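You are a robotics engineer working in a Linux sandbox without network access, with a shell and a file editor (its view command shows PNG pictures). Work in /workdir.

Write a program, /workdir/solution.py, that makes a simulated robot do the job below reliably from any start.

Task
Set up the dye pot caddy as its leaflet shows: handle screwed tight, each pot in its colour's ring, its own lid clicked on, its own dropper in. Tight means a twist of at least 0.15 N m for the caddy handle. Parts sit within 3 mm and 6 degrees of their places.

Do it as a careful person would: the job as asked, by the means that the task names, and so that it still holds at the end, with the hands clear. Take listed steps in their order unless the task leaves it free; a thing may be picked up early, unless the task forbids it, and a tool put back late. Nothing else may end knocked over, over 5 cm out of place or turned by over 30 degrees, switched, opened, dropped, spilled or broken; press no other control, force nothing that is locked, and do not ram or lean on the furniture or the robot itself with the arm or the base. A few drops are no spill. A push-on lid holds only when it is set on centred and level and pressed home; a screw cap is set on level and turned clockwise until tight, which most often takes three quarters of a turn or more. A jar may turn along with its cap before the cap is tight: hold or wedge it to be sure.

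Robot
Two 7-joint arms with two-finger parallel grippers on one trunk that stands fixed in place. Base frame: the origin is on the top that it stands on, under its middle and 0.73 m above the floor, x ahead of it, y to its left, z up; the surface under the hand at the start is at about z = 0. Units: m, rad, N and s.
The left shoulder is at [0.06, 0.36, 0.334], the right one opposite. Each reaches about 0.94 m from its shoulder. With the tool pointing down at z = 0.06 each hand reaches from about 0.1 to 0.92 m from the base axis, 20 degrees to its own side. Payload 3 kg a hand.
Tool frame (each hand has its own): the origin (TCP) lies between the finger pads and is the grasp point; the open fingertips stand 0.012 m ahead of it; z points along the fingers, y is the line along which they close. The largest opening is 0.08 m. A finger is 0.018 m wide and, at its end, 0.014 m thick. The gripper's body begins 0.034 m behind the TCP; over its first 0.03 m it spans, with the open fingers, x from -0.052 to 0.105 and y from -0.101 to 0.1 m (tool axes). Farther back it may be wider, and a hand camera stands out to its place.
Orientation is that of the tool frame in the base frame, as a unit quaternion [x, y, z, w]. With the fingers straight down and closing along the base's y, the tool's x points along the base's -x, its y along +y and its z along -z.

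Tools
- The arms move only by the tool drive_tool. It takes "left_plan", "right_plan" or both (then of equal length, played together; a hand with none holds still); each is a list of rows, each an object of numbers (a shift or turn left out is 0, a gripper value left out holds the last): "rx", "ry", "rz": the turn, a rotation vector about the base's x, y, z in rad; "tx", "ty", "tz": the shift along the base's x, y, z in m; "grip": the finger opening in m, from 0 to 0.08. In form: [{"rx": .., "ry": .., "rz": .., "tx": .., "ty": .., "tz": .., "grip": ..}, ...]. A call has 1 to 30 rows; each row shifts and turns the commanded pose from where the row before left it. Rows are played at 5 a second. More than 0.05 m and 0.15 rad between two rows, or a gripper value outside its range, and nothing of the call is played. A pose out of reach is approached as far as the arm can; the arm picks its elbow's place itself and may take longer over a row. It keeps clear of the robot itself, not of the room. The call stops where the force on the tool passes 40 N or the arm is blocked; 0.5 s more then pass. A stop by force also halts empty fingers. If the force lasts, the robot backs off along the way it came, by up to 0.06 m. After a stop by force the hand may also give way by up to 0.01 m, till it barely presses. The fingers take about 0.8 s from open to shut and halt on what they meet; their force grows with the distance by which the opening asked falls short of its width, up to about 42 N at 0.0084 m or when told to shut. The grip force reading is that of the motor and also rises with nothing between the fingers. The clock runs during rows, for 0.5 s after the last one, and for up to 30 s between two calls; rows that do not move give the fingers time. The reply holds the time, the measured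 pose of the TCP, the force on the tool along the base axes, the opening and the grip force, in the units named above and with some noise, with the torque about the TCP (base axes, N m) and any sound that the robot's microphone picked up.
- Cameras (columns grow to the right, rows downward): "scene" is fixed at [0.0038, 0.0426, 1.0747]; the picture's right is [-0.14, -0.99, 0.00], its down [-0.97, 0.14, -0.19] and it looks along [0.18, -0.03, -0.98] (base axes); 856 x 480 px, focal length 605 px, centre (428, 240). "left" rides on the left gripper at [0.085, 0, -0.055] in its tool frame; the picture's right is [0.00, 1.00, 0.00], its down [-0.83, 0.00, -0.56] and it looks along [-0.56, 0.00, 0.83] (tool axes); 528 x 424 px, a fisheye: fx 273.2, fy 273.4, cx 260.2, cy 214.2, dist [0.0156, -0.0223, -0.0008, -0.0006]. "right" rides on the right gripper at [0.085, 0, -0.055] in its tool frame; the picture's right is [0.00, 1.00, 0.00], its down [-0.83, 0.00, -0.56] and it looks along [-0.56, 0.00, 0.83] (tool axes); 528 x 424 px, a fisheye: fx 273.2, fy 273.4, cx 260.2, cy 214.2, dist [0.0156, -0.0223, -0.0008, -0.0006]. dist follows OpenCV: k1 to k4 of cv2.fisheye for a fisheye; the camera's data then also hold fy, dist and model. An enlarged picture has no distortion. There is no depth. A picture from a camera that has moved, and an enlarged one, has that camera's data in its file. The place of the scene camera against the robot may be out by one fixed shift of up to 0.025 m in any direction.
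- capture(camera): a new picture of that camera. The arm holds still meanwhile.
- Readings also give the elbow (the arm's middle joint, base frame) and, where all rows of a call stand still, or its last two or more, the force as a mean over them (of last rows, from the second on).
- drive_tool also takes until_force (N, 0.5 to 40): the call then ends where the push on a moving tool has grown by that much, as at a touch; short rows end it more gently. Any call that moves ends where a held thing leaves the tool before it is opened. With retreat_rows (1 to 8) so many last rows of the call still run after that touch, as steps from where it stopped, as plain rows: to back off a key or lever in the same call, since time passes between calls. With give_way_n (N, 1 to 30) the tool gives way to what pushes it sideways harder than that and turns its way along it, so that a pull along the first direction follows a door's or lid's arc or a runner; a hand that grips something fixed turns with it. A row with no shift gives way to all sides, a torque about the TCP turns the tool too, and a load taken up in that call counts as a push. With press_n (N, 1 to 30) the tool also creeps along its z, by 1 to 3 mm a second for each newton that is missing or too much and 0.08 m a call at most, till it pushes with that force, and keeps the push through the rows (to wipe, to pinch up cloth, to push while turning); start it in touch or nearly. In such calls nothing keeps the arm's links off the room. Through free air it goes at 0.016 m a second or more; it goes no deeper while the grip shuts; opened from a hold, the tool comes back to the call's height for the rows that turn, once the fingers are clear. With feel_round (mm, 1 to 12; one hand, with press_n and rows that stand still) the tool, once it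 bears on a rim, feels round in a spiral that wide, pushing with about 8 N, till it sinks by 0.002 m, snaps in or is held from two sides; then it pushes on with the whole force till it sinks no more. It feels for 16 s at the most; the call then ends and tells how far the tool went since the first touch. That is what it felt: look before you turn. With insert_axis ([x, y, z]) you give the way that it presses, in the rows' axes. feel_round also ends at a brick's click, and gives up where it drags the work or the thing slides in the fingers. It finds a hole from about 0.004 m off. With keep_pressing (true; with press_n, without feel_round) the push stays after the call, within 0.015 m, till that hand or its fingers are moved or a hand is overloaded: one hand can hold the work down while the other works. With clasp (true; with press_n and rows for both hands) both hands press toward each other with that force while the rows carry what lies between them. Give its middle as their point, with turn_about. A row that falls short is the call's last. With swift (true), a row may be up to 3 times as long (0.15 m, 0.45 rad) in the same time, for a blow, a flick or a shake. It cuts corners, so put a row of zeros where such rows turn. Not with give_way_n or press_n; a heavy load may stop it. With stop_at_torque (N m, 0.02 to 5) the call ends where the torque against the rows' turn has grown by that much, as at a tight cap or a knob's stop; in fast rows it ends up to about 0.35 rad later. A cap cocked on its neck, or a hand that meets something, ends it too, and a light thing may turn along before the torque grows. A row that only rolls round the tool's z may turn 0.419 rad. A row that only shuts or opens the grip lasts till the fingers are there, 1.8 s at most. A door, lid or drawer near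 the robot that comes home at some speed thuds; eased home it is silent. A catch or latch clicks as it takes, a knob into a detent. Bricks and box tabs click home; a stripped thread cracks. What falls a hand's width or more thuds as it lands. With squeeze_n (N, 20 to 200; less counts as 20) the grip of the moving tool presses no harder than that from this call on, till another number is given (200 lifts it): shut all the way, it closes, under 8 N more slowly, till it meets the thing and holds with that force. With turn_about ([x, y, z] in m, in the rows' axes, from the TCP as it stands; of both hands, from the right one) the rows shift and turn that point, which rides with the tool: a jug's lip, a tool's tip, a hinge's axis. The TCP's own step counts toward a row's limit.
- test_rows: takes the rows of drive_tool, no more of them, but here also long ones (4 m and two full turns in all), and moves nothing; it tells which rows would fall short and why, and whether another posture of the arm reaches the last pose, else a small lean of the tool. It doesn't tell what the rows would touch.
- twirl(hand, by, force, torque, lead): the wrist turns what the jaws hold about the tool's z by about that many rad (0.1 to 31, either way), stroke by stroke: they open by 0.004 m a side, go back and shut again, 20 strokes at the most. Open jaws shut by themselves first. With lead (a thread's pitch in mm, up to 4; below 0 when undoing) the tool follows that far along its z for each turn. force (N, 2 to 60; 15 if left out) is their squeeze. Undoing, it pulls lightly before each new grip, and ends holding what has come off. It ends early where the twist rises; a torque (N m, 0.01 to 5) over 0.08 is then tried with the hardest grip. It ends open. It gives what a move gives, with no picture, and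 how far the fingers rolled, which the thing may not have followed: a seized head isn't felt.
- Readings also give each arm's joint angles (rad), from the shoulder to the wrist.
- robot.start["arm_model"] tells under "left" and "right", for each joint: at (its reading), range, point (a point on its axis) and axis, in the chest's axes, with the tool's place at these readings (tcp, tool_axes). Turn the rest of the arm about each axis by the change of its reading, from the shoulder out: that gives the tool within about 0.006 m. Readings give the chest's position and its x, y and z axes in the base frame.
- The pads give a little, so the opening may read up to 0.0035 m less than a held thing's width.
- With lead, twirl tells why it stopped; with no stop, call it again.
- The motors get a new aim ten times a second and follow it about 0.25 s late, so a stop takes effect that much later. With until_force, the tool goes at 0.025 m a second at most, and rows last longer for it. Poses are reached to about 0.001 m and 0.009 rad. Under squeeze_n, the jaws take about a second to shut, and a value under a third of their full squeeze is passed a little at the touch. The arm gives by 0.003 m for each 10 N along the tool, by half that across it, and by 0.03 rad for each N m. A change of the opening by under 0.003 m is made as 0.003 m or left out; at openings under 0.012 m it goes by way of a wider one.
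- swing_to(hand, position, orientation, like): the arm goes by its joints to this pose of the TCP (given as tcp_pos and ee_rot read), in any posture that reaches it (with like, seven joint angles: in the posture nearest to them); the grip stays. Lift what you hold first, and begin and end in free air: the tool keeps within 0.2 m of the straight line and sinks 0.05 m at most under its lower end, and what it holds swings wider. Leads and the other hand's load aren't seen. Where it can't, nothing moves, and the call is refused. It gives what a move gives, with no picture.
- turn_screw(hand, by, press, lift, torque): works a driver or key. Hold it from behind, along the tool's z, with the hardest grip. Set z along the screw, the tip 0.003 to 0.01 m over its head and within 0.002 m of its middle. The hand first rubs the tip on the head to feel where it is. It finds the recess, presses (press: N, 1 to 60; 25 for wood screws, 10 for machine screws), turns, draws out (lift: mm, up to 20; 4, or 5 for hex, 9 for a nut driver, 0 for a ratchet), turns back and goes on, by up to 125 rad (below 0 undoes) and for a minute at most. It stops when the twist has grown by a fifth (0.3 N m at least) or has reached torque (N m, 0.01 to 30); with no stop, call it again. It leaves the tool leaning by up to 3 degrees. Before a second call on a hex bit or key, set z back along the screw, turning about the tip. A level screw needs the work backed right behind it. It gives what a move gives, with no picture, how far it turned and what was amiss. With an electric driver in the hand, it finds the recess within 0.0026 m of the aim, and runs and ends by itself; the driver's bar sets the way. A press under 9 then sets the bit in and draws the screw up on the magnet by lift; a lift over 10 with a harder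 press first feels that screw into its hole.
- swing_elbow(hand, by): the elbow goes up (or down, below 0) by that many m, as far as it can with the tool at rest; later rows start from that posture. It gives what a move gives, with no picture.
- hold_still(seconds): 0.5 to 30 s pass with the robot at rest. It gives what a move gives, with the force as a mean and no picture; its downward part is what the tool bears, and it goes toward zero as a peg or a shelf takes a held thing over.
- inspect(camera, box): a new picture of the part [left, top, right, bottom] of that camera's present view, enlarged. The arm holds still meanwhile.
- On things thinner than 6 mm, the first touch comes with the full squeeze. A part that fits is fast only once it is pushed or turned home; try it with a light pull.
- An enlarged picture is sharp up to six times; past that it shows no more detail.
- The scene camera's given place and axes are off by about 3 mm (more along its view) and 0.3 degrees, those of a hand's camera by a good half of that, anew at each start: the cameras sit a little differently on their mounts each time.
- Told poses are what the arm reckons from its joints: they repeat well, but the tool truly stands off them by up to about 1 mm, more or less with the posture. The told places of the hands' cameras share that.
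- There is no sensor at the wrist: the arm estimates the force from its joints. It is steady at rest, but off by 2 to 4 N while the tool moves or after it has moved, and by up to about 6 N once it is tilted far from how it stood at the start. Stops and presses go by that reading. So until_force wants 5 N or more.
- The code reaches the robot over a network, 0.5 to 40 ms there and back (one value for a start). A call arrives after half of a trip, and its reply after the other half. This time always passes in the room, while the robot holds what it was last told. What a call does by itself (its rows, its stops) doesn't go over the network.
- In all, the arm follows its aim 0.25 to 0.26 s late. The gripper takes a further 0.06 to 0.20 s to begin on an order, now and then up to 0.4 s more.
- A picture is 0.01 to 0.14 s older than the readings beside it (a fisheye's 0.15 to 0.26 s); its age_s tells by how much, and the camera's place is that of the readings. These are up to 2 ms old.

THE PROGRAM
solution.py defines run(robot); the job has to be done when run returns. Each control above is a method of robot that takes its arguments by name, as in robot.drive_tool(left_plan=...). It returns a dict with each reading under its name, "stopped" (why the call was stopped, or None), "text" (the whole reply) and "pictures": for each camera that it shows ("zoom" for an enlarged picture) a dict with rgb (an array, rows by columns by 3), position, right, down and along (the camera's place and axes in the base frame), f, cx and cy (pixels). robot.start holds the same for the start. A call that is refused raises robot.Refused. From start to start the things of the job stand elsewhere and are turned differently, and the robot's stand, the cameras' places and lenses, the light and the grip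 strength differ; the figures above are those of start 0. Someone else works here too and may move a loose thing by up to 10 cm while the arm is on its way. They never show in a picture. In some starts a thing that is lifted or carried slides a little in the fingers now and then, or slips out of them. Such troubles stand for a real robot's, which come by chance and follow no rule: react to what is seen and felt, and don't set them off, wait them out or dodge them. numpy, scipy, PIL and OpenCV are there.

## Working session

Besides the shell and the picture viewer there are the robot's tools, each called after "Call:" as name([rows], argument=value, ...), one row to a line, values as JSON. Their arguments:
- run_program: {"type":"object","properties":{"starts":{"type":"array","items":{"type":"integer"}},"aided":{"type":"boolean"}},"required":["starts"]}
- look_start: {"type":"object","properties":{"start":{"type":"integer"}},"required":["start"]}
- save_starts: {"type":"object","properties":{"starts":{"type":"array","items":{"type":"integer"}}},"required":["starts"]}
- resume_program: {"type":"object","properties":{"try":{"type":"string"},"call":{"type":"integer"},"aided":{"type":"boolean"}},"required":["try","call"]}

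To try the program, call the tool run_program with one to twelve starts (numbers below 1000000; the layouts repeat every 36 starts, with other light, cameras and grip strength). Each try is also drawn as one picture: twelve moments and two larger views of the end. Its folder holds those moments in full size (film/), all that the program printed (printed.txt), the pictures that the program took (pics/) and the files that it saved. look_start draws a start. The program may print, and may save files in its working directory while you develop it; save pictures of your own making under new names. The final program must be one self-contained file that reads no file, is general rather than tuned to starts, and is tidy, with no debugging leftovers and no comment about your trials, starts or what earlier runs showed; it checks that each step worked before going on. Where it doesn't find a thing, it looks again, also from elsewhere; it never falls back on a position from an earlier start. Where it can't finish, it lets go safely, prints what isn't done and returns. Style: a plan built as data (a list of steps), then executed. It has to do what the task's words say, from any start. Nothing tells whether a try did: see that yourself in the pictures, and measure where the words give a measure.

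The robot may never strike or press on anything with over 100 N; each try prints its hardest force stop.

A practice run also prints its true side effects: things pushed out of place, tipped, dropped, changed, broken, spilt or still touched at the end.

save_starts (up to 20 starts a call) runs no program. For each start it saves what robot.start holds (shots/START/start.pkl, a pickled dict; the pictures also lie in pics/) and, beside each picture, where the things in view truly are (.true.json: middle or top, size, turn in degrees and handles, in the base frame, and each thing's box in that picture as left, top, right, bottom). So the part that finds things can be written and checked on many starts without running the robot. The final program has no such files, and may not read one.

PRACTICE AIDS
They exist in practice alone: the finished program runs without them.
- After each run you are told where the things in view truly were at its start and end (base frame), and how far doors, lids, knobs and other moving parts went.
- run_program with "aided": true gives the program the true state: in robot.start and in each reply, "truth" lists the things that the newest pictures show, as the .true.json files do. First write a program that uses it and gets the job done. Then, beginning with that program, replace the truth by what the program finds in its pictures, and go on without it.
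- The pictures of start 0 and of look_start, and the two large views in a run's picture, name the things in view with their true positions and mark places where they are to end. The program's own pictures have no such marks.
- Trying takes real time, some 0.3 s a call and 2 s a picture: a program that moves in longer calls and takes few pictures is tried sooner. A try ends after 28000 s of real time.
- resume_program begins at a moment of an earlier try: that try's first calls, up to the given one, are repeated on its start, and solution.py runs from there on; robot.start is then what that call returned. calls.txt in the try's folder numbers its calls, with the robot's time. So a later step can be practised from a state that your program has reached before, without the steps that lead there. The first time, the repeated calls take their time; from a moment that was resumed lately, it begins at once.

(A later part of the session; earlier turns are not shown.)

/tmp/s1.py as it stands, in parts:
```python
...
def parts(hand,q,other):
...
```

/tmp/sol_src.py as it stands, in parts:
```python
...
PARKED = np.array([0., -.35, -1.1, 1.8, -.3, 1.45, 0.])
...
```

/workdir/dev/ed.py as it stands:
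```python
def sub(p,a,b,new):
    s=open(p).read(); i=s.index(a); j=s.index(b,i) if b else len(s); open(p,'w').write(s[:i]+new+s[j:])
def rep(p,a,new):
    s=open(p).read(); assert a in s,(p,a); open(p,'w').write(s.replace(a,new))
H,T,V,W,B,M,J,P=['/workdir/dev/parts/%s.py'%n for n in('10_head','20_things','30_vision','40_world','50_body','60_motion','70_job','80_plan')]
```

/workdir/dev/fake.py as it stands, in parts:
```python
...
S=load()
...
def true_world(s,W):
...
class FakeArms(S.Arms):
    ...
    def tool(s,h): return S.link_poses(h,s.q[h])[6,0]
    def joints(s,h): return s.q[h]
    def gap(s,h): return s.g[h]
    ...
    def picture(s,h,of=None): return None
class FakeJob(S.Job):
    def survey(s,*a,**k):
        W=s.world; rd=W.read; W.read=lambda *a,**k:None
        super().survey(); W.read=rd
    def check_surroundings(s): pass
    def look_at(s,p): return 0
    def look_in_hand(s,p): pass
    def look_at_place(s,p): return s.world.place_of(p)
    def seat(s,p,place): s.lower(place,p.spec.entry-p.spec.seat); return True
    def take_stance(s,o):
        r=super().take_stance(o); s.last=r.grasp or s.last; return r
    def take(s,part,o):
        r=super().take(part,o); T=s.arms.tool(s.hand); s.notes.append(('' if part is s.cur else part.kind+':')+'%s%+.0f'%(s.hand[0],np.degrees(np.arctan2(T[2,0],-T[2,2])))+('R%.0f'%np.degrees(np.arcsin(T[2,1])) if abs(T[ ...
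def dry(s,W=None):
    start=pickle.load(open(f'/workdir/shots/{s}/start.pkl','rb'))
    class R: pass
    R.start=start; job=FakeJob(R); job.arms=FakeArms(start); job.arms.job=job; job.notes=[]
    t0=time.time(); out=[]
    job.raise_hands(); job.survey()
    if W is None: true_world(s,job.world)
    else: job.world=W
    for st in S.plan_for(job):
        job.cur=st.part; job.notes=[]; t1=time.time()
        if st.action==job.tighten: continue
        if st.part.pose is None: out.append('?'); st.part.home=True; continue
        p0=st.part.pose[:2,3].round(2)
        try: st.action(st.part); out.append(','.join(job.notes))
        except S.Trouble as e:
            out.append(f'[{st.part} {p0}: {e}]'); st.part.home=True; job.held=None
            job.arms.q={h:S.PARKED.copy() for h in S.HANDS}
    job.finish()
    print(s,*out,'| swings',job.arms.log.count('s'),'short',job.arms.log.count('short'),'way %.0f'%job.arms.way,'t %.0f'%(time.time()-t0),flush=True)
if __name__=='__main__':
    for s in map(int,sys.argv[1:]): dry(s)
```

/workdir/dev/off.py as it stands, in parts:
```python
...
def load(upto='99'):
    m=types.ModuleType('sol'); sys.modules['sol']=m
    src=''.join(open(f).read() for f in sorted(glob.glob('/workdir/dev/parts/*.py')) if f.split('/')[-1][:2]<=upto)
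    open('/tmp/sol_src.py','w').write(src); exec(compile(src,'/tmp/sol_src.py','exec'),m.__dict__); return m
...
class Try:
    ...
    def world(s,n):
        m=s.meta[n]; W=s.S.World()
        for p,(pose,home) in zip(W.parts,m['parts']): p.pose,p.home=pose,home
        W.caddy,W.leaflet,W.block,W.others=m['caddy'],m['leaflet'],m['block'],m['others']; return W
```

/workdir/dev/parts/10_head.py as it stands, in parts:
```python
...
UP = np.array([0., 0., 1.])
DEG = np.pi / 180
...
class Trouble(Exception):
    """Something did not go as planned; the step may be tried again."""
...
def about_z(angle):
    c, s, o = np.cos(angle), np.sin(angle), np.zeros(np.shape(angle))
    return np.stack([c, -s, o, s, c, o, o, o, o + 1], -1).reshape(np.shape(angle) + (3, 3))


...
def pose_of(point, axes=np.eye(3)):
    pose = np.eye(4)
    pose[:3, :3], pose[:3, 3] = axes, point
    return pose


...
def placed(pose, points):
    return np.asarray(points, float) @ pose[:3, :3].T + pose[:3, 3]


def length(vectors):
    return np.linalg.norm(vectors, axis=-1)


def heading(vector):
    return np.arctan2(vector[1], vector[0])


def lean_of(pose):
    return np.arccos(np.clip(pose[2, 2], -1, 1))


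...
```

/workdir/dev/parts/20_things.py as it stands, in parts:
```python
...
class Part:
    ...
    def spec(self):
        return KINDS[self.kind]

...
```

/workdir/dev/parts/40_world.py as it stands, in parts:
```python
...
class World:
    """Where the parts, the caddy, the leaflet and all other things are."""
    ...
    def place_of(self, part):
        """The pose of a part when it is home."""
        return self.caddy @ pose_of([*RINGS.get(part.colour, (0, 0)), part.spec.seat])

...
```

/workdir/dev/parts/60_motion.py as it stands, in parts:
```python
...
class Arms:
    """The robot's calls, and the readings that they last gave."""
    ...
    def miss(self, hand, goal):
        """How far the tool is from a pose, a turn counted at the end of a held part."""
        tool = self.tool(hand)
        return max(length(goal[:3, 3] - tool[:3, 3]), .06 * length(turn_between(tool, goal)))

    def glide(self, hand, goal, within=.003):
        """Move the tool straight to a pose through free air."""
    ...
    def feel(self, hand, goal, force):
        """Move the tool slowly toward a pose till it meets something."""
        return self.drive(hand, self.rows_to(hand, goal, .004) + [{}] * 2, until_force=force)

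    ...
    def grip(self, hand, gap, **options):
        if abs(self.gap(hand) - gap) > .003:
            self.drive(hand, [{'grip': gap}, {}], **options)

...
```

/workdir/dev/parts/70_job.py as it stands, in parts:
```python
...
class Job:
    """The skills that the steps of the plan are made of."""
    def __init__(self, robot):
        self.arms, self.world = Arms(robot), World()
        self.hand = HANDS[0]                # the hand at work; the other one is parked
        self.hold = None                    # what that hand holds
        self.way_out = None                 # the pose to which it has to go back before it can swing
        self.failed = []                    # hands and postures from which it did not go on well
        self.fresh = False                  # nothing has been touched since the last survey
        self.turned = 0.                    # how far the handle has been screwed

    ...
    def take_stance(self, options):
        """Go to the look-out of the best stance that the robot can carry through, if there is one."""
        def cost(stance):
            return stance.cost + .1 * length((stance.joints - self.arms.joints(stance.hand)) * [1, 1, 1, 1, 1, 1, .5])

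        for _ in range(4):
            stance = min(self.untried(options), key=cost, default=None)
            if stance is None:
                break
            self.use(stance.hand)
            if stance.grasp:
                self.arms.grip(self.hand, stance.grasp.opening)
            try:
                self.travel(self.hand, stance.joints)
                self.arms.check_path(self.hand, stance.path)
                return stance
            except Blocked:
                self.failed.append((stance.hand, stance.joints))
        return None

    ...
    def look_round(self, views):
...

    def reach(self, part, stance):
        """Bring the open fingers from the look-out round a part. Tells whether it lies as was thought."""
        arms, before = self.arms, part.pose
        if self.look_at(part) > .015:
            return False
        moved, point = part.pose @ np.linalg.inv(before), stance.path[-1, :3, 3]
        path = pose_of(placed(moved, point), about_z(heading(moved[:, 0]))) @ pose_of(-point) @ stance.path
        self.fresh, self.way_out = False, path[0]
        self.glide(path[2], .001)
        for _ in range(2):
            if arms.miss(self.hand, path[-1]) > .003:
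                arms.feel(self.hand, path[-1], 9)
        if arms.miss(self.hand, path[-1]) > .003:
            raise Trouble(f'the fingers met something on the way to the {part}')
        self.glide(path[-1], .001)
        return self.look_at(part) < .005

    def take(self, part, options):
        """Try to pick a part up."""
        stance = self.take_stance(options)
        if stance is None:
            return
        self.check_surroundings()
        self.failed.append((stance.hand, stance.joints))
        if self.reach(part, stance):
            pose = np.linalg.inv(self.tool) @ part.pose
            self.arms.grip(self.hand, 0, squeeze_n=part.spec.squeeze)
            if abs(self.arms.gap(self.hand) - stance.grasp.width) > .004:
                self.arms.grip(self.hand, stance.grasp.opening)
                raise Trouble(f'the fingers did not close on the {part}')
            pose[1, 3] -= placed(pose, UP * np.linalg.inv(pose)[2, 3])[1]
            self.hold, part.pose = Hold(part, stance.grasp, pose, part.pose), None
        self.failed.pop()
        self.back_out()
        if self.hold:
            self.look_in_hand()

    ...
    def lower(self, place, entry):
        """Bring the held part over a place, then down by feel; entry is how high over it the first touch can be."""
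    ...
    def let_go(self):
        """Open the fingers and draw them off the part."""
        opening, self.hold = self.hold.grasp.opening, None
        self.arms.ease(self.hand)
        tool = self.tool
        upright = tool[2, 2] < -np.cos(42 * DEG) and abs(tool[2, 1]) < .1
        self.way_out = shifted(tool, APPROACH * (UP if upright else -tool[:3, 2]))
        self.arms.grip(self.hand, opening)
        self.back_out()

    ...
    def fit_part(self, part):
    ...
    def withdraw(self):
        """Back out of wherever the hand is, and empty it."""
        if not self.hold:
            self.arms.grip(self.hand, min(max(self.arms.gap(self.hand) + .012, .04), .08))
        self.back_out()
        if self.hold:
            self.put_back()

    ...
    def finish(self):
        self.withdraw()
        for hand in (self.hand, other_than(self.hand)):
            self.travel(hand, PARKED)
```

```bash
cd /workdir; python - <<'E'
import sys; sys.path.insert(0,'dev')
from ed import *
sub(J,"    def reach(self","    def take(self",'''    def reach(self, part, stance):
        """Bring the open fingers from the look-out round a part. Tells whether it lies as was thought."""
        def path():
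            moved, point = part.pose @ np.linalg.inv(planned), stance.path[-1, :3, 3]
            return pose_of(placed(moved, point), about_z(heading(moved[:, 0]))) @ pose_of(-point) @ stance.path

        arms, planned = self.arms, part.pose
        if self.look_at(part) > .015:
            return False
        self.fresh, self.way_out = False, path()[0]
        self.glide(path()[2], .001)
        for _ in range(2):
            if arms.miss(self.hand, path()[-1]) > .003:
                arms.feel(self.hand, path()[-1], 9)
        if arms.miss(self.hand, path()[-1]) > .003:
            raise Trouble(f'the fingers met something on the way to the {part}')
        if self.look_at(part) > .008:
            return False
        self.glide(path()[-1], .0015)
        return True

''')
rep(J,"        self.way_out = None                 #","        self.opening = .08                  # the finger gap at which it lets go\n        self.way_out = None                 #")
rep(J,"                self.arms.grip(self.hand, stance.grasp.opening)\n            try:","                self.opening = stance.grasp.opening\n                self.arms.grip(self.hand, self.opening)\n            try:")
rep(J,"                self.arms.grip(self.hand, stance.grasp.opening)\n                raise Trouble(f'the fingers did not close","                raise Trouble(f'the fingers did not close")
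rep(J,"        opening, self.hold = self.hold.grasp.opening, None\n","        self.hold = None\n")
rep(J,"        self.arms.grip(self.hand, opening)\n","        self.arms.grip(self.hand, self.opening)\n")
rep(J,"min(max(self.arms.gap(self.hand) + .012, .04), .08))","max(self.arms.gap(self.hand), self.opening))")
E
cat > dev/tail.py <<'E'


# ---- debug harness (not part of the final program)
import time as _time, traceback as _tb, pickle as _pk
np.set_printoptions(precision=4, suppress=True, linewidth=200)
_L = open('log.txt', 'w'); _S = {'n': 0, 'truth': [], 'job': None}
def _log(*a):
    job = _S['job']; sc = _S.pop('scores', None)
    print('%4d %6.1f' % (_S['n'], job.arms.now['time'] if job else 0), *a, *(['score', *sc] if sc else []), file=_L, flush=True)
def _true(kind, point):
    name = {'handle': 'caddy handle', 'pot': 'dye pot', 'lid': 'pot lid', 'dropper': 'dropper', 'caddy': 'pot caddy'}[kind]
    c = [t for t in _S['truth'] if t['name'] == name]
    if not c: return ''
    t = min(c, key=lambda t: length(np.array(t['centre']) - point))
    return 'ERR %s tilt %s' % (((point - t['centre']) * 1e3).round(1), t.get('tilt')) + (' yaw %s' % t.get('yaw') if kind == 'caddy' else '')
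def _mid(part, pose): return placed(pose, UP * part.spec.height / 2)
_call = Arms.call
def _c(self, name, **k):
    try: r = _call(self, name, **k)
    except Trouble as e:
        _log('   REFUSED', str(e)[:200]); raise
    _S['n'] += 1
    if r.get('truth'): _S['truth'] = r['truth']
    h = k.get('hand') or k.get('camera') or ('left' if 'left_plan' in k else 'right')
    o = {a: b for a, b in k.items() if not a.endswith('_plan') and a not in ('hand', 'position', 'orientation', 'like', 'camera', 'insert_axis')}
    if name in ('drive_tool', 'swing_to', 'twirl'):
        rows = k.get(h + '_plan', [])
        d = np.sum([[x.get(a, 0) for a in ('tx', 'ty', 'tz', 'rx', 'ry', 'rz')] for x in rows], 0) if rows else ''
        _log('   ', name[:5], h[0], d if name != 'swing_to' else 'dq %.2f' % np.abs(self.joints(h) - k['like']).max(), o or '', '-> p', self.tool(h)[:3, 3], 'F', np.round(r[h + '_force'], 0),
             'gap', r[h + '_finger_gap'], 'STOP: ' + r['stopped'] if r['stopped'] else '', 'HEARD ' + str(r['heard']) if r.get('heard') else '',
             'tq %s' % r[h + '_wrist_torque'] if 'stop_at_torque' in k else '')
    elif name != 'hold_still': _log('   ', name, h[0], o or '', 'SHORT ' + r[h + ' hand would fall short'] if r.get(h + ' hand would fall short') else '')
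    return r
Arms.call = _c
def _wrap(name, before=None, after=None):
    f = getattr(Job, name)
    def g(self, *a, **k):
        _S['job'] = self; t0 = _time.process_time()
        if before: _log(name, before(self, *a))
        try: r = f(self, *a, **k)
        except Trouble as e:
            if not getattr(e, 'seen', 0): _log(name, 'TROUBLE', e)
            e.seen = 1; raise
        if after: _log(name, after(self, r, *a), 'cpu %.1f' % (_time.process_time() - t0) if _time.process_time() - t0 > 4 else '')
        return r
    setattr(Job, name, g)
def _state(job):
    W = job.world
    return {'parts': [(p.pose, p.home) for p in W.parts], 'caddy': W.caddy, 'leaflet': W.leaflet, 'block': W.block, 'others': list(W.others), 'hand': job.hand, 'turned': job.turned}
def _world(job):
    W = job.world
    _pk.dump(_state(job), open('world%03d.pkl' % _S['n'], 'wb'))
    return ' '.join('%s:%s' % (p.colour[0] + p.kind[0].upper(), 'H' if p.home else None if p.pose is None else str(_mid(p, p.pose)[:2].round(3)) + 'L' * int(p.lying)) for p in W.parts) + ' caddy %s %.1f' % (W.caddy[:2, 3], heading(W.caddy[:, 0]) / DEG)
def _tilt(T): return 'yaw %.0f tilt %.0f roll %.0f' % (heading(T[:, 1]) / DEG - 90, np.arctan2(T[2, 0], -T[2, 2]) / DEG, np.arcsin(T[2, 1]) / DEG)
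def _inhand(s):
    d = s.hold.pose; o = _S['ih']; g = UP * s.hold.part.spec.grip
    return 'by %s swing %.1f lean %.1f %s' % ((placed(d - o, g) * 1e3).round(1), (np.arctan2(d[0, 2], -d[2, 2]) - np.arctan2(o[0, 2], -o[2, 2])) / DEG, lean_of(s.tool @ d) / DEG, _true(s.hold.part.kind, _mid(s.hold.part, s.tool @ d)))
_wrap('start'); _wrap('finish', lambda s: '==========')
_wrap('survey', None, lambda s, r, *a: _world(s))
_wrap('fit_part', lambda s, p: (_world(s), '========== %s' % p)[1], lambda s, r, p: 'done')
_wrap('tighten', lambda s: '==========', lambda s, r: 'turned %.1f' % s.turned)
_wrap('recover', lambda s: '!!!!!!')
_wrap('check_surroundings'); _wrap('travel'); _wrap('glide')
_wrap('take', lambda s, p, o: '%s %d options' % (p, len(o)), lambda s, r, p, o: bool(s.hold))
_wrap('put_down', lambda s, p: p[0][:3, 3] if p else None)
_wrap('take_stance', None, lambda s, r, o: '%s %s cost %.2f q %s' % (r.hand, _tilt(r.path[-1]), r.cost, r.joints.round(2)) if r else 'NONE of %d' % len(o))
_wrap('look_at', None, lambda s, r, p: '%s moved %.1f %s' % (p, r * 1e3, _true(p.kind, _mid(p, p.pose))))
_wrap('look_in_hand', None, lambda s, r: _inhand(s))
_lih = Job.look_in_hand
def _lih2(s): _S['ih'] = s.hold.pose; return _lih(s)
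Job.look_in_hand = _lih2
_wrap('look_at_caddy', None, lambda s, r, *a: '%s %.1f %s' % (s.world.caddy[:3, 3], heading(s.world.caddy[:, 0]) / DEG, _true('caddy', s.world.caddy[:3, 3] + [0, 0, .019])))
_wrap('is_home', None, lambda s, r, p: '%s %s' % (r, _true(p.kind, _mid(p, s.world.place_of(p)))))
_wrap('seat', None, lambda s, r, p, place: '%s height %.1f mm, off %s' % (r, s.height_over(place) * 1e3, (((s.tool @ s.hold.pose)[:2, 3] - place[:2, 3]) * 1e3).round(1)))
_run = run
def run(robot):
    try: _run(robot)
    except Exception:
        _log(_tb.format_exc()); print(_tb.format_exc()[-600:])
    _log('END cpu %.0f' % _time.process_time())
_P = []; _picture = Arms.picture
def _pic(self, hand, of=None):
    p = _picture(self, hand, of); job = _S['job']; W = job.world
    by = [f.name for f in _tb.extract_stack() if f.name in ('look_round', 'check_surroundings', 'look_at', 'look_in_hand', 'look_at_caddy', 'is_home')][-1]
    _P.append(dict(_state(job), n=_S['n'], hand=hand, tool=p.tool, gap=p.gap, white=self.cameras[hand][1], eye=self.cameras[hand][2], by=by,
                   held=W.parts.index(job.hold.part) if job.hold else None, in_hand=job.hold and job.hold.pose, truth=_S['truth']))
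    _pk.dump(_P, open('pics.pkl', 'wb'))
    return p
Arms.picture = _pic
_agreement = agreement
def agreement(picture, model, pose, slack):
    r = _agreement(picture, model, pose, slack)
    if picture.dist is None: _S.setdefault('scores', []).append('%.2f' % r)
    return r
E
python - <<'E'
import sys; sys.path.insert(0,'/workdir/dev')
from ed import *
F='/workdir/dev/fake.py'
sub(F,"class FakeJob","if __name__",'''class FakeJob(S.Job):
    def survey(s): s.look_round(S.VIEWS); s.fresh=True
    def check_surroundings(s): pass
    def look_at(s,p): return 0
    def look_in_hand(s): pass
    def look_at_caddy(s,*a): pass
    def is_home(s,p): return True
    def look_at_place(s,p): return s.world.place_of(p)
    def seat(s,p,place,feel_round): s.lower(place,p.spec.entry-p.spec.seat); return True
    def height_over(s,place):
        h=super().height_over(place); return h
    def take_stance(s,o):
        r=super().take_stance(o)
        if r: s.last=r.grasp or s.last; s.worst=max(s.worst,r.cost)
        else: s.notes.append('NONE')
        return r
    def take(s,part,o):
        super().take(part,o); T=s.tool; s.notes.append(('' if part is s.cur else part.kind+':')+'%s%+.0f'%(s.hand[0],np.degrees(np.arctan2(T[2,0],-T[2,2])))+('R%.0f'%np.degrees(np.arcsin(T[2,1])) if abs(T[2,1])>.05 else ''))
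def saved_world(f):
    d=pickle.load(open(f,'rb')); W=S.World()
    for p,(pose,home) in zip(W.parts,d['parts']): p.pose,p.home=pose,home
    W.caddy,W.leaflet,W.block,W.others=d['caddy'],d['leaflet'],d['block'],d['others']; return W
def dry(s,W=None):
    start=pickle.load(open(f'/workdir/shots/{s%36}/start.pkl','rb'))
    class R: pass
    R.start=start; job=FakeJob(R); job.arms=FakeArms(start); job.arms.job=job; job.notes=[]; job.worst=0
    t0=time.time(); out=[]
    job.start()
    if W is None: true_world(s,job.world)
    else: job.world=W
    for part in job.world.parts:
        job.cur=part; job.notes=[]
        if part.pose is None: out.append('?'); part.home=True; continue
        p0=part.pose[:2,3].round(2)
        try: job.fit_part(part); out.append(','.join(job.notes))
        except S.Trouble as e:
            out.append(f'[{part} {p0}: {job.notes} {e}]'); part.home=True; job.hold=None; job.way_out=None
            job.arms.q={h:S.PARKED.copy() for h in S.HANDS}
    job.finish()
    print(s,*out,'| swings',job.arms.log.count('s'),'short',job.arms.log.count('short'),'way %.0f'%job.arms.way,'worst %.1f'%job.worst,'t %.0f'%(time.time()-t0),flush=True)
''')
sub(F,"if __name__",None,'''if __name__=='__main__':
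    for s in sys.argv[1:]:
        if s.isdigit(): dry(int(s))
        else: dry(int(s.split('start')[1].strip('/')),saved_world(sorted(glob.glob(s+'/world*.pkl'))[0]))
''')
E
export OMP_NUM_THREADS=1; (python dev/fake.py runs/021_start3 runs/021_start4 > /tmp/f1.txt 2>&1 &); python dev/fake.py runs/021_start10 runs/021_start26 ; sleep 20; cat /tmp/f1.txt
```

```text
10 r-0R30,NONE,NONE,NONE,r-25R15,r+0 r+20 l+10 r+40 r-10 l+20 l-10 [green lid [0.06 0.24]: [] the green lid cannot be taken so that it fits its place] l+20 r-10 l+10 r+0 l+20 | swings 77 short 0 way 62 worst 5.2 t 48
26 l+12,l-25,r-0 r+10 l-10 l-10 l+10 r-10 l-10 r-10 r-20 r-0 r+0 r+0 r-0 | swings 80 short 0 way 72 worst 2.7 t 37
3 r+35R15,l-10 r+50,l+10 l+10 r+0,l+10 r+20 r+10 l-30,l-10 l-0 l-10 l+0 l+0 l+0 l-10 | swings 82 short 0 way 66 worst 4.2 t 77
```

```bash
cd /workdir && ls && wc -l dev/parts/*.py && cat /tmp/f1.txt | tail -30
```

```text
__pycache__
dev
pics
runs
shots
solution.py
start0
view
  102 dev/parts/10_head.py
  113 dev/parts/20_things.py
  288 dev/parts/30_vision.py
  158 dev/parts/40_world.py
  148 dev/parts/50_body.py
  270 dev/parts/60_motion.py
  541 dev/parts/70_job.py
   55 dev/parts/80_plan.py
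 1675 total
3 r+35R15,l-10 r+50,l+10 l+10 r+0,l+10 r+20 r+10 l-30,l-10 l-0 l-10 l+0 l+0 l+0 l-10 | swings 82 short 0 way 66 worst 4.2 t 77
4 r+35,l-0 l+10 r+0 r+10 r+10 l-10 l+0 r-10 r-20 l+0 l+0 l+0 l-10 | swings 71 short 0 way 63 worst 2.9 t 43
```

```bash
cd /workdir && cat dev/parts/10_head.py dev/parts/20_things.py dev/parts/30_vision.py
```

```text
"""Set up the dye pot caddy: handle, pots, lids, droppers.

The hand cameras find every part by fitting its outline to the colours in the pictures. The moves
are planned against a model of the robot and of what stands on the table, and each step is checked
by touch, sound and sight before the next one begins. Units: m, rad, N; poses are 4 x 4 matrices.
"""
import heapq
import itertools
from contextlib import suppress
from dataclasses import dataclass, replace
from functools import lru_cache, partial

import cv2
import numpy as np
from scipy.optimize import minimize
from scipy.spatial.transform import Rotation

HANDS = ('left', 'right')
COLOURS = ('red', 'yellow', 'green', 'blue')
UP = np.array([0., 0., 1.])
DEG = np.pi / 180

ATTEMPTS = 6                                    # for each step
TIGHT = .004                                    # least room between the hand and anything else
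APPROACH = .08                                  # length of the straight way to a part
LOOK_OUT = .195                                 # height of the tool when it looks at a place
TWIST = .3                                      # N m to which the handle is tightened
THREAD = 6 * np.pi                              # how far it turns till then
CLOSE_REACHES = (.012, .006, .003, .0015, .001)
YAWS = np.arange(0, 360, 7.5) * DEG
TILTS = np.array([0, -10, 10, -20, 20, -30, 30, -40, 40, 50]) * DEG
LYING_TILTS = np.array([45, 35, 25, 12, 0, -12, -25]) * DEG
ROLLS = np.array([0, -15, 15, -30, 30]) * DEG
# Poses of the right tool (point, yaw, tilt) from which the table is surveyed; the left one mirrors them.
VIEWS = (((.40, -.54, .32), 0, 25), ((.48, -.34, .33), 0, 28), ((.44, -.04, .35), 0, 8), ((.30, -.10, .33), 0, 35))
MORE_VIEWS = (((.30, -.08, .29), 90, 20), ((.36, -.24, .29), 180, 10), ((.36, -.40, .29), 90, 15),
              ((.24, -.62, .30), 90, 25))


class Trouble(Exception):
    """Something did not go as planned; the step may be tried again."""


class Blocked(Trouble):
    """The arm cannot get there this way."""


# ---------------------------------------------------------------------------------------- geometry

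def about_y(angle):
    c, s, o = np.cos(angle), np.sin(angle), np.zeros(np.shape(angle))
    return np.stack([c, o, s, o, o + 1, o, -s, o, c], -1).reshape(np.shape(angle) + (3, 3))


def about_z(angle):
    c, s, o = np.cos(angle), np.sin(angle), np.zeros(np.shape(angle))
    return np.stack([c, -s, o, s, c, o, o, o, o + 1], -1).reshape(np.shape(angle) + (3, 3))


def turn_by(vector):
    return Rotation.from_rotvec(vector).as_matrix()


def turn_between(a, b):
    """The rotation vector that takes the orientation of pose a to that of pose b."""
    return Rotation.from_matrix(b[:3, :3] @ a[:3, :3].T).as_rotvec()


def pose_of(point, axes=np.eye(3)):
    pose = np.eye(4)
    pose[:3, :3], pose[:3, 3] = axes, point
    return pose


def shifted(pose, shift):
    return pose_of(pose[:3, 3] + shift, pose[:3, :3])


def placed(pose, points):
    return np.asarray(points, float) @ pose[:3, :3].T + pose[:3, 3]


def length(vectors):
    return np.linalg.norm(vectors, axis=-1)


def heading(vector):
    return np.arctan2(vector[1], vector[0])


def lean_of(pose):
    return np.arccos(np.clip(pose[2, 2], -1, 1))


def lies(pose):
    return lean_of(pose) > 45 * DEG


def ramp(values, low, high):
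    return np.clip((values - low) / (high - low), 0, 1)


# -------------------------------------------------------------------------------------- the things

@dataclass(frozen=True)
class Kind:
    """A kind of round part. Heights on a part count from its lower end."""
    profile: tuple      # (radius, height) along its coloured outline
    grip: float         # height at which it is taken
    ledge: float        # height under which the fingertips cannot go
    width: float        # finger gap when it is held
    opening: float      # finger gap on the way to it
    squeeze: float
    steepest: float     # greatest angle between the fingers and its axis when it is put home
    stands: float       # height of its lower end above the table while it waits
    on_side: tuple      # the same, and the rise of its axis, when it lies
    entry: float        # height of its lower end where it meets its place in the caddy
    seat: float         # the same when it is home
    lying_grips: tuple = ()     # further heights at which it can be taken when it lies
    tube: tuple = ()            # profile of a colourless piece under the coloured one

    @property
    def radius(self):
        return max(radius for radius, _ in self.profile)

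    @property
    def height(self):
        return self.profile[-1][1]

    def radius_at(self, height):
        return np.interp(height, *np.array(self.profile).T[::-1])


KINDS = {
    'handle': Kind(profile=((.021, 0), (.022, .001), (.022, .008), (.0122, .016), (.0105, .030), (.0105, .097),
                            (.013, .104), (.0178, .110), (.0178, .126), (.015, .131), (.009, .134)),
                   grip=.119, ledge=0., width=.0345, opening=.060, squeeze=200, steepest=12 * DEG,
                   stands=0., on_side=(.022, -2 * DEG), entry=.038, seat=.028, lying_grips=(.08, .05)),
    'pot': Kind(profile=((.0205, 0), (.0223, .004), (.0229, .018), (.0255, .048), (.0258, .052), (.0256, .058)),
                grip=.046, ledge=0., width=.0496, opening=.074, squeeze=25, steepest=48 * DEG,
                stands=0., on_side=(.023, 4 * DEG), entry=.024, seat=.008),
    'lid': Kind(profile=((.0288, 0), (.0289, .011), (.028, .012), (.009, .012), (.009, .022)),
                grip=.017, ledge=.011, width=.0168, opening=.040, squeeze=30, steepest=22 * DEG,
                stands=0., on_side=None, entry=.066, seat=.057),
    'dropper': Kind(profile=((.0104, .060), (.0104, .066), (.0089, .068), (.0103, .076), (.0103, .0957),
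                             (.0077, .1028), (.002, .106)),
                    grip=.085, ledge=0., width=.0205, opening=.040, squeeze=20, steepest=70 * DEG,
                    stands=.005, on_side=(.004, 5 * DEG), entry=.079, seat=.019,
                    tube=((.0014, 0), (.0045, .014), (.0045, .060))),
}
BOARD_HALF, BOARD_TOP, RING_RADIUS = .098, .024, .0357
BLOCK_TOP, BLOCK_RIM = .04, .027
RINGS = {'yellow': (.055, .055), 'blue': (.055, -.055), 'green': (-.055, -.055), 'red': (-.055, .055)}


def disc(radius, height=0.):
    return (radius, height - .0002), (radius, height)


def stack(kinds):
    """The profile of a ring with these parts on it."""
    profile = disc(RING_RADIUS, BOARD_TOP)
    for kind in map(KINDS.get, kinds):
        upper = tuple((r, z + kind.seat) for r, z in kind.profile if z + kind.seat > BOARD_TOP)
        profile = tuple(point for point in profile if point[1] <= upper[0][1] + 1e-6) + upper
    return profile


# A model is a list of round pieces: (colour, profile, pose of the piece in the model). The leaflet, a
# tent of card, is known by the four lids in its view from above; its origin is the middle of its front edge.
LEAFLET_HALF, LEAFLET_TOP, LEAFLET_LEAN, LEAFLET_TO_WALL = .21, .265, 27 * DEG, .215
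LEAFLET = [(colour, disc(.0177), pose_of([height * np.tan(LEAFLET_LEAN), across, height],
                                         about_y(LEAFLET_LEAN - np.pi / 2)))
           for colour, across, height in (('blue', -.1545, .036), ('green', -.096, .036),
                                          ('yellow', -.1545, .089), ('red', -.096, .089))]


@dataclass(eq=False)
class Part:
    kind: str
    colour: str
    pose: np.ndarray = None     # None while it is held or its place is not known
    home: bool = False          # it is in its place in the caddy

    def __str__(self):
        return self.kind if self.kind == 'handle' else f'{self.colour} {self.kind}'

    @property
    def spec(self):
        return KINDS[self.kind]

    @property
    def model(self):
        return [(self.colour, self.spec.profile, np.eye(4))]

    @property
    def whole_model(self):
        return self.model + ([('pale', self.spec.tube, np.eye(4))] if self.spec.tube else [])

    @property
    def lying(self):
        return lies(self.pose)

    def middle(self, pose):
        """The middle of its coloured piece."""
        return placed(pose, UP * (self.spec.profile[0][1] + self.spec.height) / 2)

    def rests(self):
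        """The ways in which it can rest at the origin, each with a weight for how likely it is."""
        yield pose_of(UP * self.spec.stands), 1.
        if self.spec.on_side:
            height, rise = self.spec.on_side
            yield pose_of(UP * height, about_y(np.pi / 2 - rise)), 1. if self.kind == 'handle' else .6


# ------------------------------------------------------------------------------------------ vision

ROUND = np.stack([np.cos(np.arange(49) * np.pi / 24), np.sin(np.arange(49) * np.pi / 24)], -1)
# A finger pad as its hand's camera sees it, in mm: outward from its face, and across the line of sight.
PAD_OUTLINE = ((12.8, .8), (8.6, 12.4), (-1.7, 12.3), (-2.8, 10.4), (-2.5, 8.8), (-4.4, 7.7), (-5.3, 4.9),
               (-5.3, 2.), (-4.6, -.3), (-2.9, -1.7), (-3.8, -3.8), (-2.6, -8.4), (5.1, -8.7), (12., -.3))


def white_of(rgb):
    """The colour cast of a camera, from a picture that shows mostly table and gripper."""
    pixels = rgb.reshape(-1, 3).astype(float)
    pixels = pixels[pixels.min(1) > 40]
    for _ in range(2):
        tints = pixels / pixels.mean(1, keepdims=True)
        white = np.median(tints, 0)
        pixels = pixels[length(tints - white) < .1]
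    return white


def colour_maps(rgb, white):
    """For each colour, how surely each pixel shows it, from 0 to 1."""
    smooth = cv2.GaussianBlur((rgb / white).astype(np.float32), (0, 0), .7)
    hue, sat, value = cv2.split(cv2.cvtColor(smooth, cv2.COLOR_RGB2HSV))
    sat = sat * value / (value + 3) * ramp(value, 12, 24)

    def near(middle, full, none):
        return ramp(np.abs((hue - middle + 180) % 360 - 180), none, full)

    golden = ramp((hue - 37.5) / 5 + (sat - .55) / .25, -.5, .5)
    return {'red': near(0, 9, 21) * ramp(sat, .22, .48),
            'yellow': near(44, 12, 26) * ramp(sat, .28, .55) * golden,
            'green': near(131, 30, 60) * ramp(sat, .14, .38),
            'blue': near(222, 14, 30) * ramp(sat, .22, .46),
            'other': near(290, 40, 50) * ramp(sat, .3, .45),
            'pale': ramp(sat, .38, .22) * ramp(value, 30, 60),
            'wood': near(32, 12, 20) * ramp(sat, .14, .30) * (1 - golden * ramp(sat, .28, .55))}


class Picture:
    """A picture of a hand camera, with the pose and the finger gap of that hand."""

    def __init__(self, data, white, tool, gap, eye_error=np.zeros(3)):
        self.eye = np.array(data['position']) + tool[:3, :3] @ eye_error
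        self.axes = np.array([data['right'], data['down'], data['along']])
        self.focal = np.array([data['f'], data.get('fy') or data['f']])
        self.centre = np.array([data['cx'], data['cy']]) - .5
        self.dist = data.get('dist')
        self.size = np.array(data['rgb'].shape[1::-1])
        self.maps = colour_maps(data['rgb'], white)
        self.smooth = cv2.GaussianBlur(data['rgb'].astype(np.float32), (0, 0), .7)
        self.tool, self.from_base, self.gap = tool, np.linalg.inv(tool), gap
        self.hidden = None

    def _bent(self, angle):
        return np.polyval([*self.dist[::-1], 1], angle ** 2)

    def project(self, points):
        seen = (points - self.eye) @ self.axes.T
        if self.dist is None:
            return seen[..., :2] / np.maximum(seen[..., 2:], 1e-3) * self.focal + self.centre
        side = length(seen[..., :2])[..., None] + 1e-12
        angle = np.minimum(np.arctan2(side, seen[..., 2:]), 1.5)
        return seen[..., :2] / side * angle * self._bent(angle) * self.focal + self.centre

    def on_level(self, pixels, height):
        """Where the rays through these pixels meet a level plane."""
        flat = (pixels - self.centre) / self.focal
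        if self.dist is not None:
            angle = side = length(flat)[..., None] + 1e-12
            for _ in range(4):
                angle = side / self._bent(angle)
            flat = flat / side * np.tan(np.minimum(angle, 1.5))
        rays = flat @ self.axes[:2] + self.axes[2]
        return self.eye + rays * (height - self.eye[2]) / np.minimum(rays[..., 2:], -1e-3)

    def shows(self, points):
        """Which points lie in the picture, and not behind the hand's own body or fingers or what is hidden."""
        pixels = self.project(points)
        inside = ((pixels > 3) & (pixels < self.size - 4)).all(-1)
        if self.hidden is not None:
            columns, rows = np.moveaxis(np.clip(pixels, 0, self.size - 1).astype(int), -1, 0)
            inside &= self.hidden[rows, columns] == 0
        eye = placed(self.from_base, self.eye)
        rays = placed(self.from_base, points) - eye
        inside &= rays @ (self.from_base[:3, :3] @ self.axes[2]) > np.cos(1.03) * length(rays)
        inside &= rays[..., 2] > -.38 * rays[..., 0]
        for x in (.011, 0., -.011):
            share = (x - eye[0]) / np.minimum(rays[..., 0], -1e-6)
            _, y, z = np.moveaxis(eye + share[..., None] * rays, -1, 0)
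            out = np.abs(y) - self.gap / 2
            inside &= ~((share < 1.03) & (z < .014) & (out > -.002) & (out < .018 - np.minimum(z, 0)))
        return inside

    def sample(self, image, pixels):
        grid = np.clip(pixels, -9, 9999).astype(np.float32)
        return cv2.remap(image, grid[..., 0], grid[..., 1], cv2.INTER_LINEAR, borderMode=cv2.BORDER_REPLICATE)

    def paint(self, mask, points, value=1):
        """Fill the convex outline of these points."""
        pixels = np.clip(self.project(points.reshape(-1, 3)), -4000, 4000)
        cv2.fillConvexPoly(mask, cv2.convexHull(np.int32(pixels * 16)), value, shift=4)

    def silhouette(self, model, pose):
        mask = np.zeros(self.size[::-1], np.uint8)
        for _, profile, offset in model:
            circles = placed(pose @ offset, surface(profile)[2])
            for pair in zip(circles, circles[1:]):
                self.paint(mask, np.array(pair))
        return mask

    def hide(self, model, pose):
        """Take note of a thing in the way, so that nothing is looked for behind it."""
        mask = cv2.dilate(self.silhouette(model, pose), np.ones((11, 11)))
        self.hidden = mask if self.hidden is None else mask | self.hidden

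    def blobs(self, colour):
        outlines, _ = cv2.findContours(np.uint8(self.maps[colour] > .5), cv2.RETR_EXTERNAL, cv2.CHAIN_APPROX_NONE)
        return [outline[:, 0].astype(float) for outline in outlines if len(outline) > 20]


def eye_error_of(pictures):
    """How far a camera sits off its told place (tool axes), by where it sees its open finger pads."""
    corners = np.array(PAD_OUTLINE) / 1000
    sides = np.roll(corners, -1, 0) - corners
    flat = np.concatenate([corners + share * sides for share in (.2, .4, .6, .8)])
    out = np.tile(sides[:, ::-1] * [1, -1] / length(sides)[:, None], (4, 1))
    weights = np.tile(length(sides), 8)

    def misfit(error, step):
        total = 0.
        for picture in pictures:
            rims = np.array([flat - step * out, flat + step * out])
            points = [.003, picture.gap / 2, -.002] + rims @ [[0, 1, 0], [.55, 0, .835]]
            points = np.concatenate([points, points * [1, -1, 1]], 1) - error
            inside, outside = picture.sample(picture.smooth, picture.project(placed(picture.tool, points))).mean(-1)
            total += weights @ np.minimum((outside - inside) / (outside + inside + 20), .3)
        return -total

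    error = np.zeros(3)
    for step in (.0015, .0005):
        simplex = error + np.r_[np.zeros((1, 3)), np.eye(3) * step]
        error = minimize(misfit, error, (step,), 'Nelder-Mead',
                         options={'initial_simplex': simplex, 'xatol': 2e-5, 'fatol': 1}).x
    return error if length(error) < .006 else np.zeros(3)


@lru_cache(maxsize=None)
def surface(profile):
    """Points and normals of a round piece, as grids along and around it, and its circles."""
    def spun(rows):
        rows = np.array(rows)[:, None]
        return np.concatenate([rows[..., :1] * ROUND, rows[..., 1:] + 0 * ROUND[:, :1]], -1)

    points, normals = [profile[0]], [(0., -1.)]
    for a, b in zip(np.array(profile), np.array(profile[1:])):
        count = 2 + int(length(b - a) / .003)
        points += list(np.linspace(a, b, count))
        normals += [np.array([b[1] - a[1], a[0] - b[0]]) / length(b - a)] * count
    return spun(points + [profile[-1]]), spun(normals + [(0., 1.)]), spun(profile)


def outline(picture, model, pose):
    """For each piece: its colour, the points of its outline that the picture shows, their normals."""
    mask = None
    for colour, profile, offset in model:
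        frame = pose @ offset
        grid = np.concatenate([placed(frame, surface(profile)[0]), surface(profile)[1] @ frame[:3, :3].T], -1)
        facing = ((picture.eye - grid[..., :3]) * grid[..., 3:]).sum(-1)
        found = []
        for one, other in ((np.s_[:-1], np.s_[1:]), (np.s_[:, :-1], np.s_[:, 1:])):
            turns = facing[one] * facing[other] < 0
            share = (facing[one][turns] / (facing[one][turns] - facing[other][turns]))[:, None]
            found.append(grid[one][turns] * (1 - share) + grid[other][turns] * share)
        found = np.concatenate(found)
        found = found[picture.shows(found[:, :3])]
        if len(found):
            mask = picture.silhouette(model, pose) if mask is None else mask
            points, normals = found[:, :3], found[:, 3:] / length(found[:, 3:])[:, None]
            pixel = length(points - picture.eye)[:, None] / picture.focal[0]
            free = picture.sample(mask, picture.project(points + 2.5 * pixel * normals)[None])[0] == 0
            if free.any():
                yield colour, points[free], normals[free]


def edges(picture, model, pose, reach):
    """Look for the colour's edge across the outline. Gives points, normals, offsets, clearness."""
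    found = [np.zeros((0, 8))]
    for colour, points, normals in outline(picture, model, pose):
        span = np.maximum(reach, 3 * length(points - picture.eye) / picture.focal[0])
        steps = span[:, None] * np.linspace(-1, 1, 40)
        pixels = picture.project(points[:, None] + steps[..., None] * normals[:, None])
        values = picture.sample(picture.maps[colour], pixels)
        if picture.dist is None and reach < .0025:      # seen edge-on, a glossy wall mirrors what is round it
            rgb = picture.sample(picture.smooth, pixels)
            contrast = length(rgb - rgb[:, -6:].mean(1, keepdims=True))
            contrast = contrast / np.maximum(contrast[:, :12].mean(1, keepdims=True), 24)
            values = np.maximum(values * (colour != 'pale'), ramp(contrast, .25, .75))
        sums = np.cumsum(values - .5, 1)
        last = np.clip(sums.argmax(1), 2, 36)
        peak = sums[np.arange(len(last)), last]
        clear = peak / (last + 1) - (sums[:, -1] - peak) / (39 - last)
        found.append(np.c_[points, normals, span * (2 * last - 38) / 39, np.clip(clear, 0, 1)])
    found = np.concatenate(found)
    return found[:, :3], found[:, 3:6], found[:, 6], found[:, 7]


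def agreement(picture, model, pose, slack):
    """How much of a model's outline the picture bears out, from 0 to 1."""
    points, _, offsets, clear = edges(picture, model, pose, 2.5 * slack)
    slack = np.maximum(slack, 1.2 * length(points - picture.eye) / picture.focal[0])
    return (clear / (1 + (offsets / slack / 1.5) ** 4)).sum() / max(len(clear), 10)


def share_in_view(picture, model, pose):
    return np.mean([picture.shows(placed(pose @ offset, surface(profile)[2])).mean() for _, profile, offset in model])


def fit(pictures, model, pose, spread, reaches, pivot=None):
    """Move a model till its outline lies on the edges in the pictures.

    spread: how far it may be off in shift and turn (six numbers, or a 6 x 6 matrix of such ways).
    reaches: how far from the outline the edges are looked for, round by round.
    """
    ways = np.diag(spread) if np.ndim(spread) == 1 else spread
    pivot = pose[:3, 3] if pivot is None else pivot
    first, moved = pose, np.zeros(6)
    for reach in reaches:
        found = [edges(picture, model, pose, reach) for picture in pictures]
        points, normals, offsets, clear = (np.concatenate(column) for column in zip(*found))
        slopes = np.c_[normals, np.cross(points - pivot, normals)] @ ways
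        wanted, weights = offsets + slopes @ moved, ramp(clear, .3, .8)
        for scale in (reach, reach / 2, reach / 4):
            weighted = slopes.T * weights / (1 + ((wanted - slopes @ moved) / scale) ** 2) ** 2 / (reach / 2) ** 2
            moved = np.linalg.solve(weighted @ slopes + np.eye(6), weighted @ wanted)
        shift, turn = (ways @ moved)[:3], turn_by((ways @ moved)[3:])
        pose = pose_of(pivot + shift + turn @ (first[:3, 3] - pivot), turn @ first[:3, :3])
    return pose


def patches(picture, piece, rest):
    """Patches of a piece's colour and size: where its middle would be, and their long direction."""
    colour, profile, offset = piece
    radius, low, high = max(r for r, _ in profile), profile[0][1], profile[-1][1]
    middle = placed(rest @ offset, UP * (low + high) / 2)
    for blob in picture.blobs(colour):
        points = picture.on_level(blob, middle[2])[:, :2]
        centre, sides, angle = cv2.minAreaRect(np.float32(points))
        if 1.1 * radius < min(sides) and max(sides) < 4 * radius + 2 * (high - low):
            yield np.array(centre), angle * DEG + (np.pi / 2 if sides[1] > sides[0] else 0), middle[:2]


def guesses(picture, model, rest):
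    """Poses in which a model could explain patches of the picture; rest is its pose at the origin."""
    def pose(centre, middle, yaw):
        return pose_of([*centre, 0], about_z(yaw)) @ shifted(rest, [*-middle, 0])

    found = [list(patches(picture, piece, rest)) for piece in model]
    if len(model) == 1:
        for centre, along, middle in found[0]:
            for yaw in (along, along + np.pi) if abs(rest[2, 2]) < .5 else (0.,):
                yield pose(centre, middle, yaw)
    for ones, others in itertools.combinations(found, 2):
        for (a, _, own_a), (b, _, own_b) in itertools.product(ones, others):
            if abs(length(b - a) / length(own_b - own_a) - 1) < .12:
                yield pose((a + b) / 2, (own_a + own_b) / 2, heading(b - a) - heading(own_b - own_a))


def search(pictures, model, rest, allowed):
    """All poses of a model that the pictures bear out, each with the weight of the evidence."""
    spread = np.array([.01, .01, .001, 0, 0, .15 if len(model) > 1 or abs(rest[2, 2]) < .5 else 0])
    found = []
    for picture in pictures:
        for guess in filter(allowed, guesses(picture, model, rest)):
            if any(np.abs(guess - pose)[:3, 3].max() < .008 and np.abs(guess - pose).max() < .2 for _, pose in found):
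                continue
            pose = fit([picture], model, guess, spread, (.012, .006))
            if agreement(picture, model, pose, .0015) < .4:
                continue
            pose, weight = fit(pictures, model, pose, spread, (.008, .005)), 0.
            for view in pictures:
                share = share_in_view(view, model, pose)
                if share > .3:
                    own = fit([view], model, pose, spread / 10, (.005,))
                    weight += max(agreement(view, model, own, .0015) - .45, -.12) * share ** 2
            found.append((weight, pose))
    return found
```

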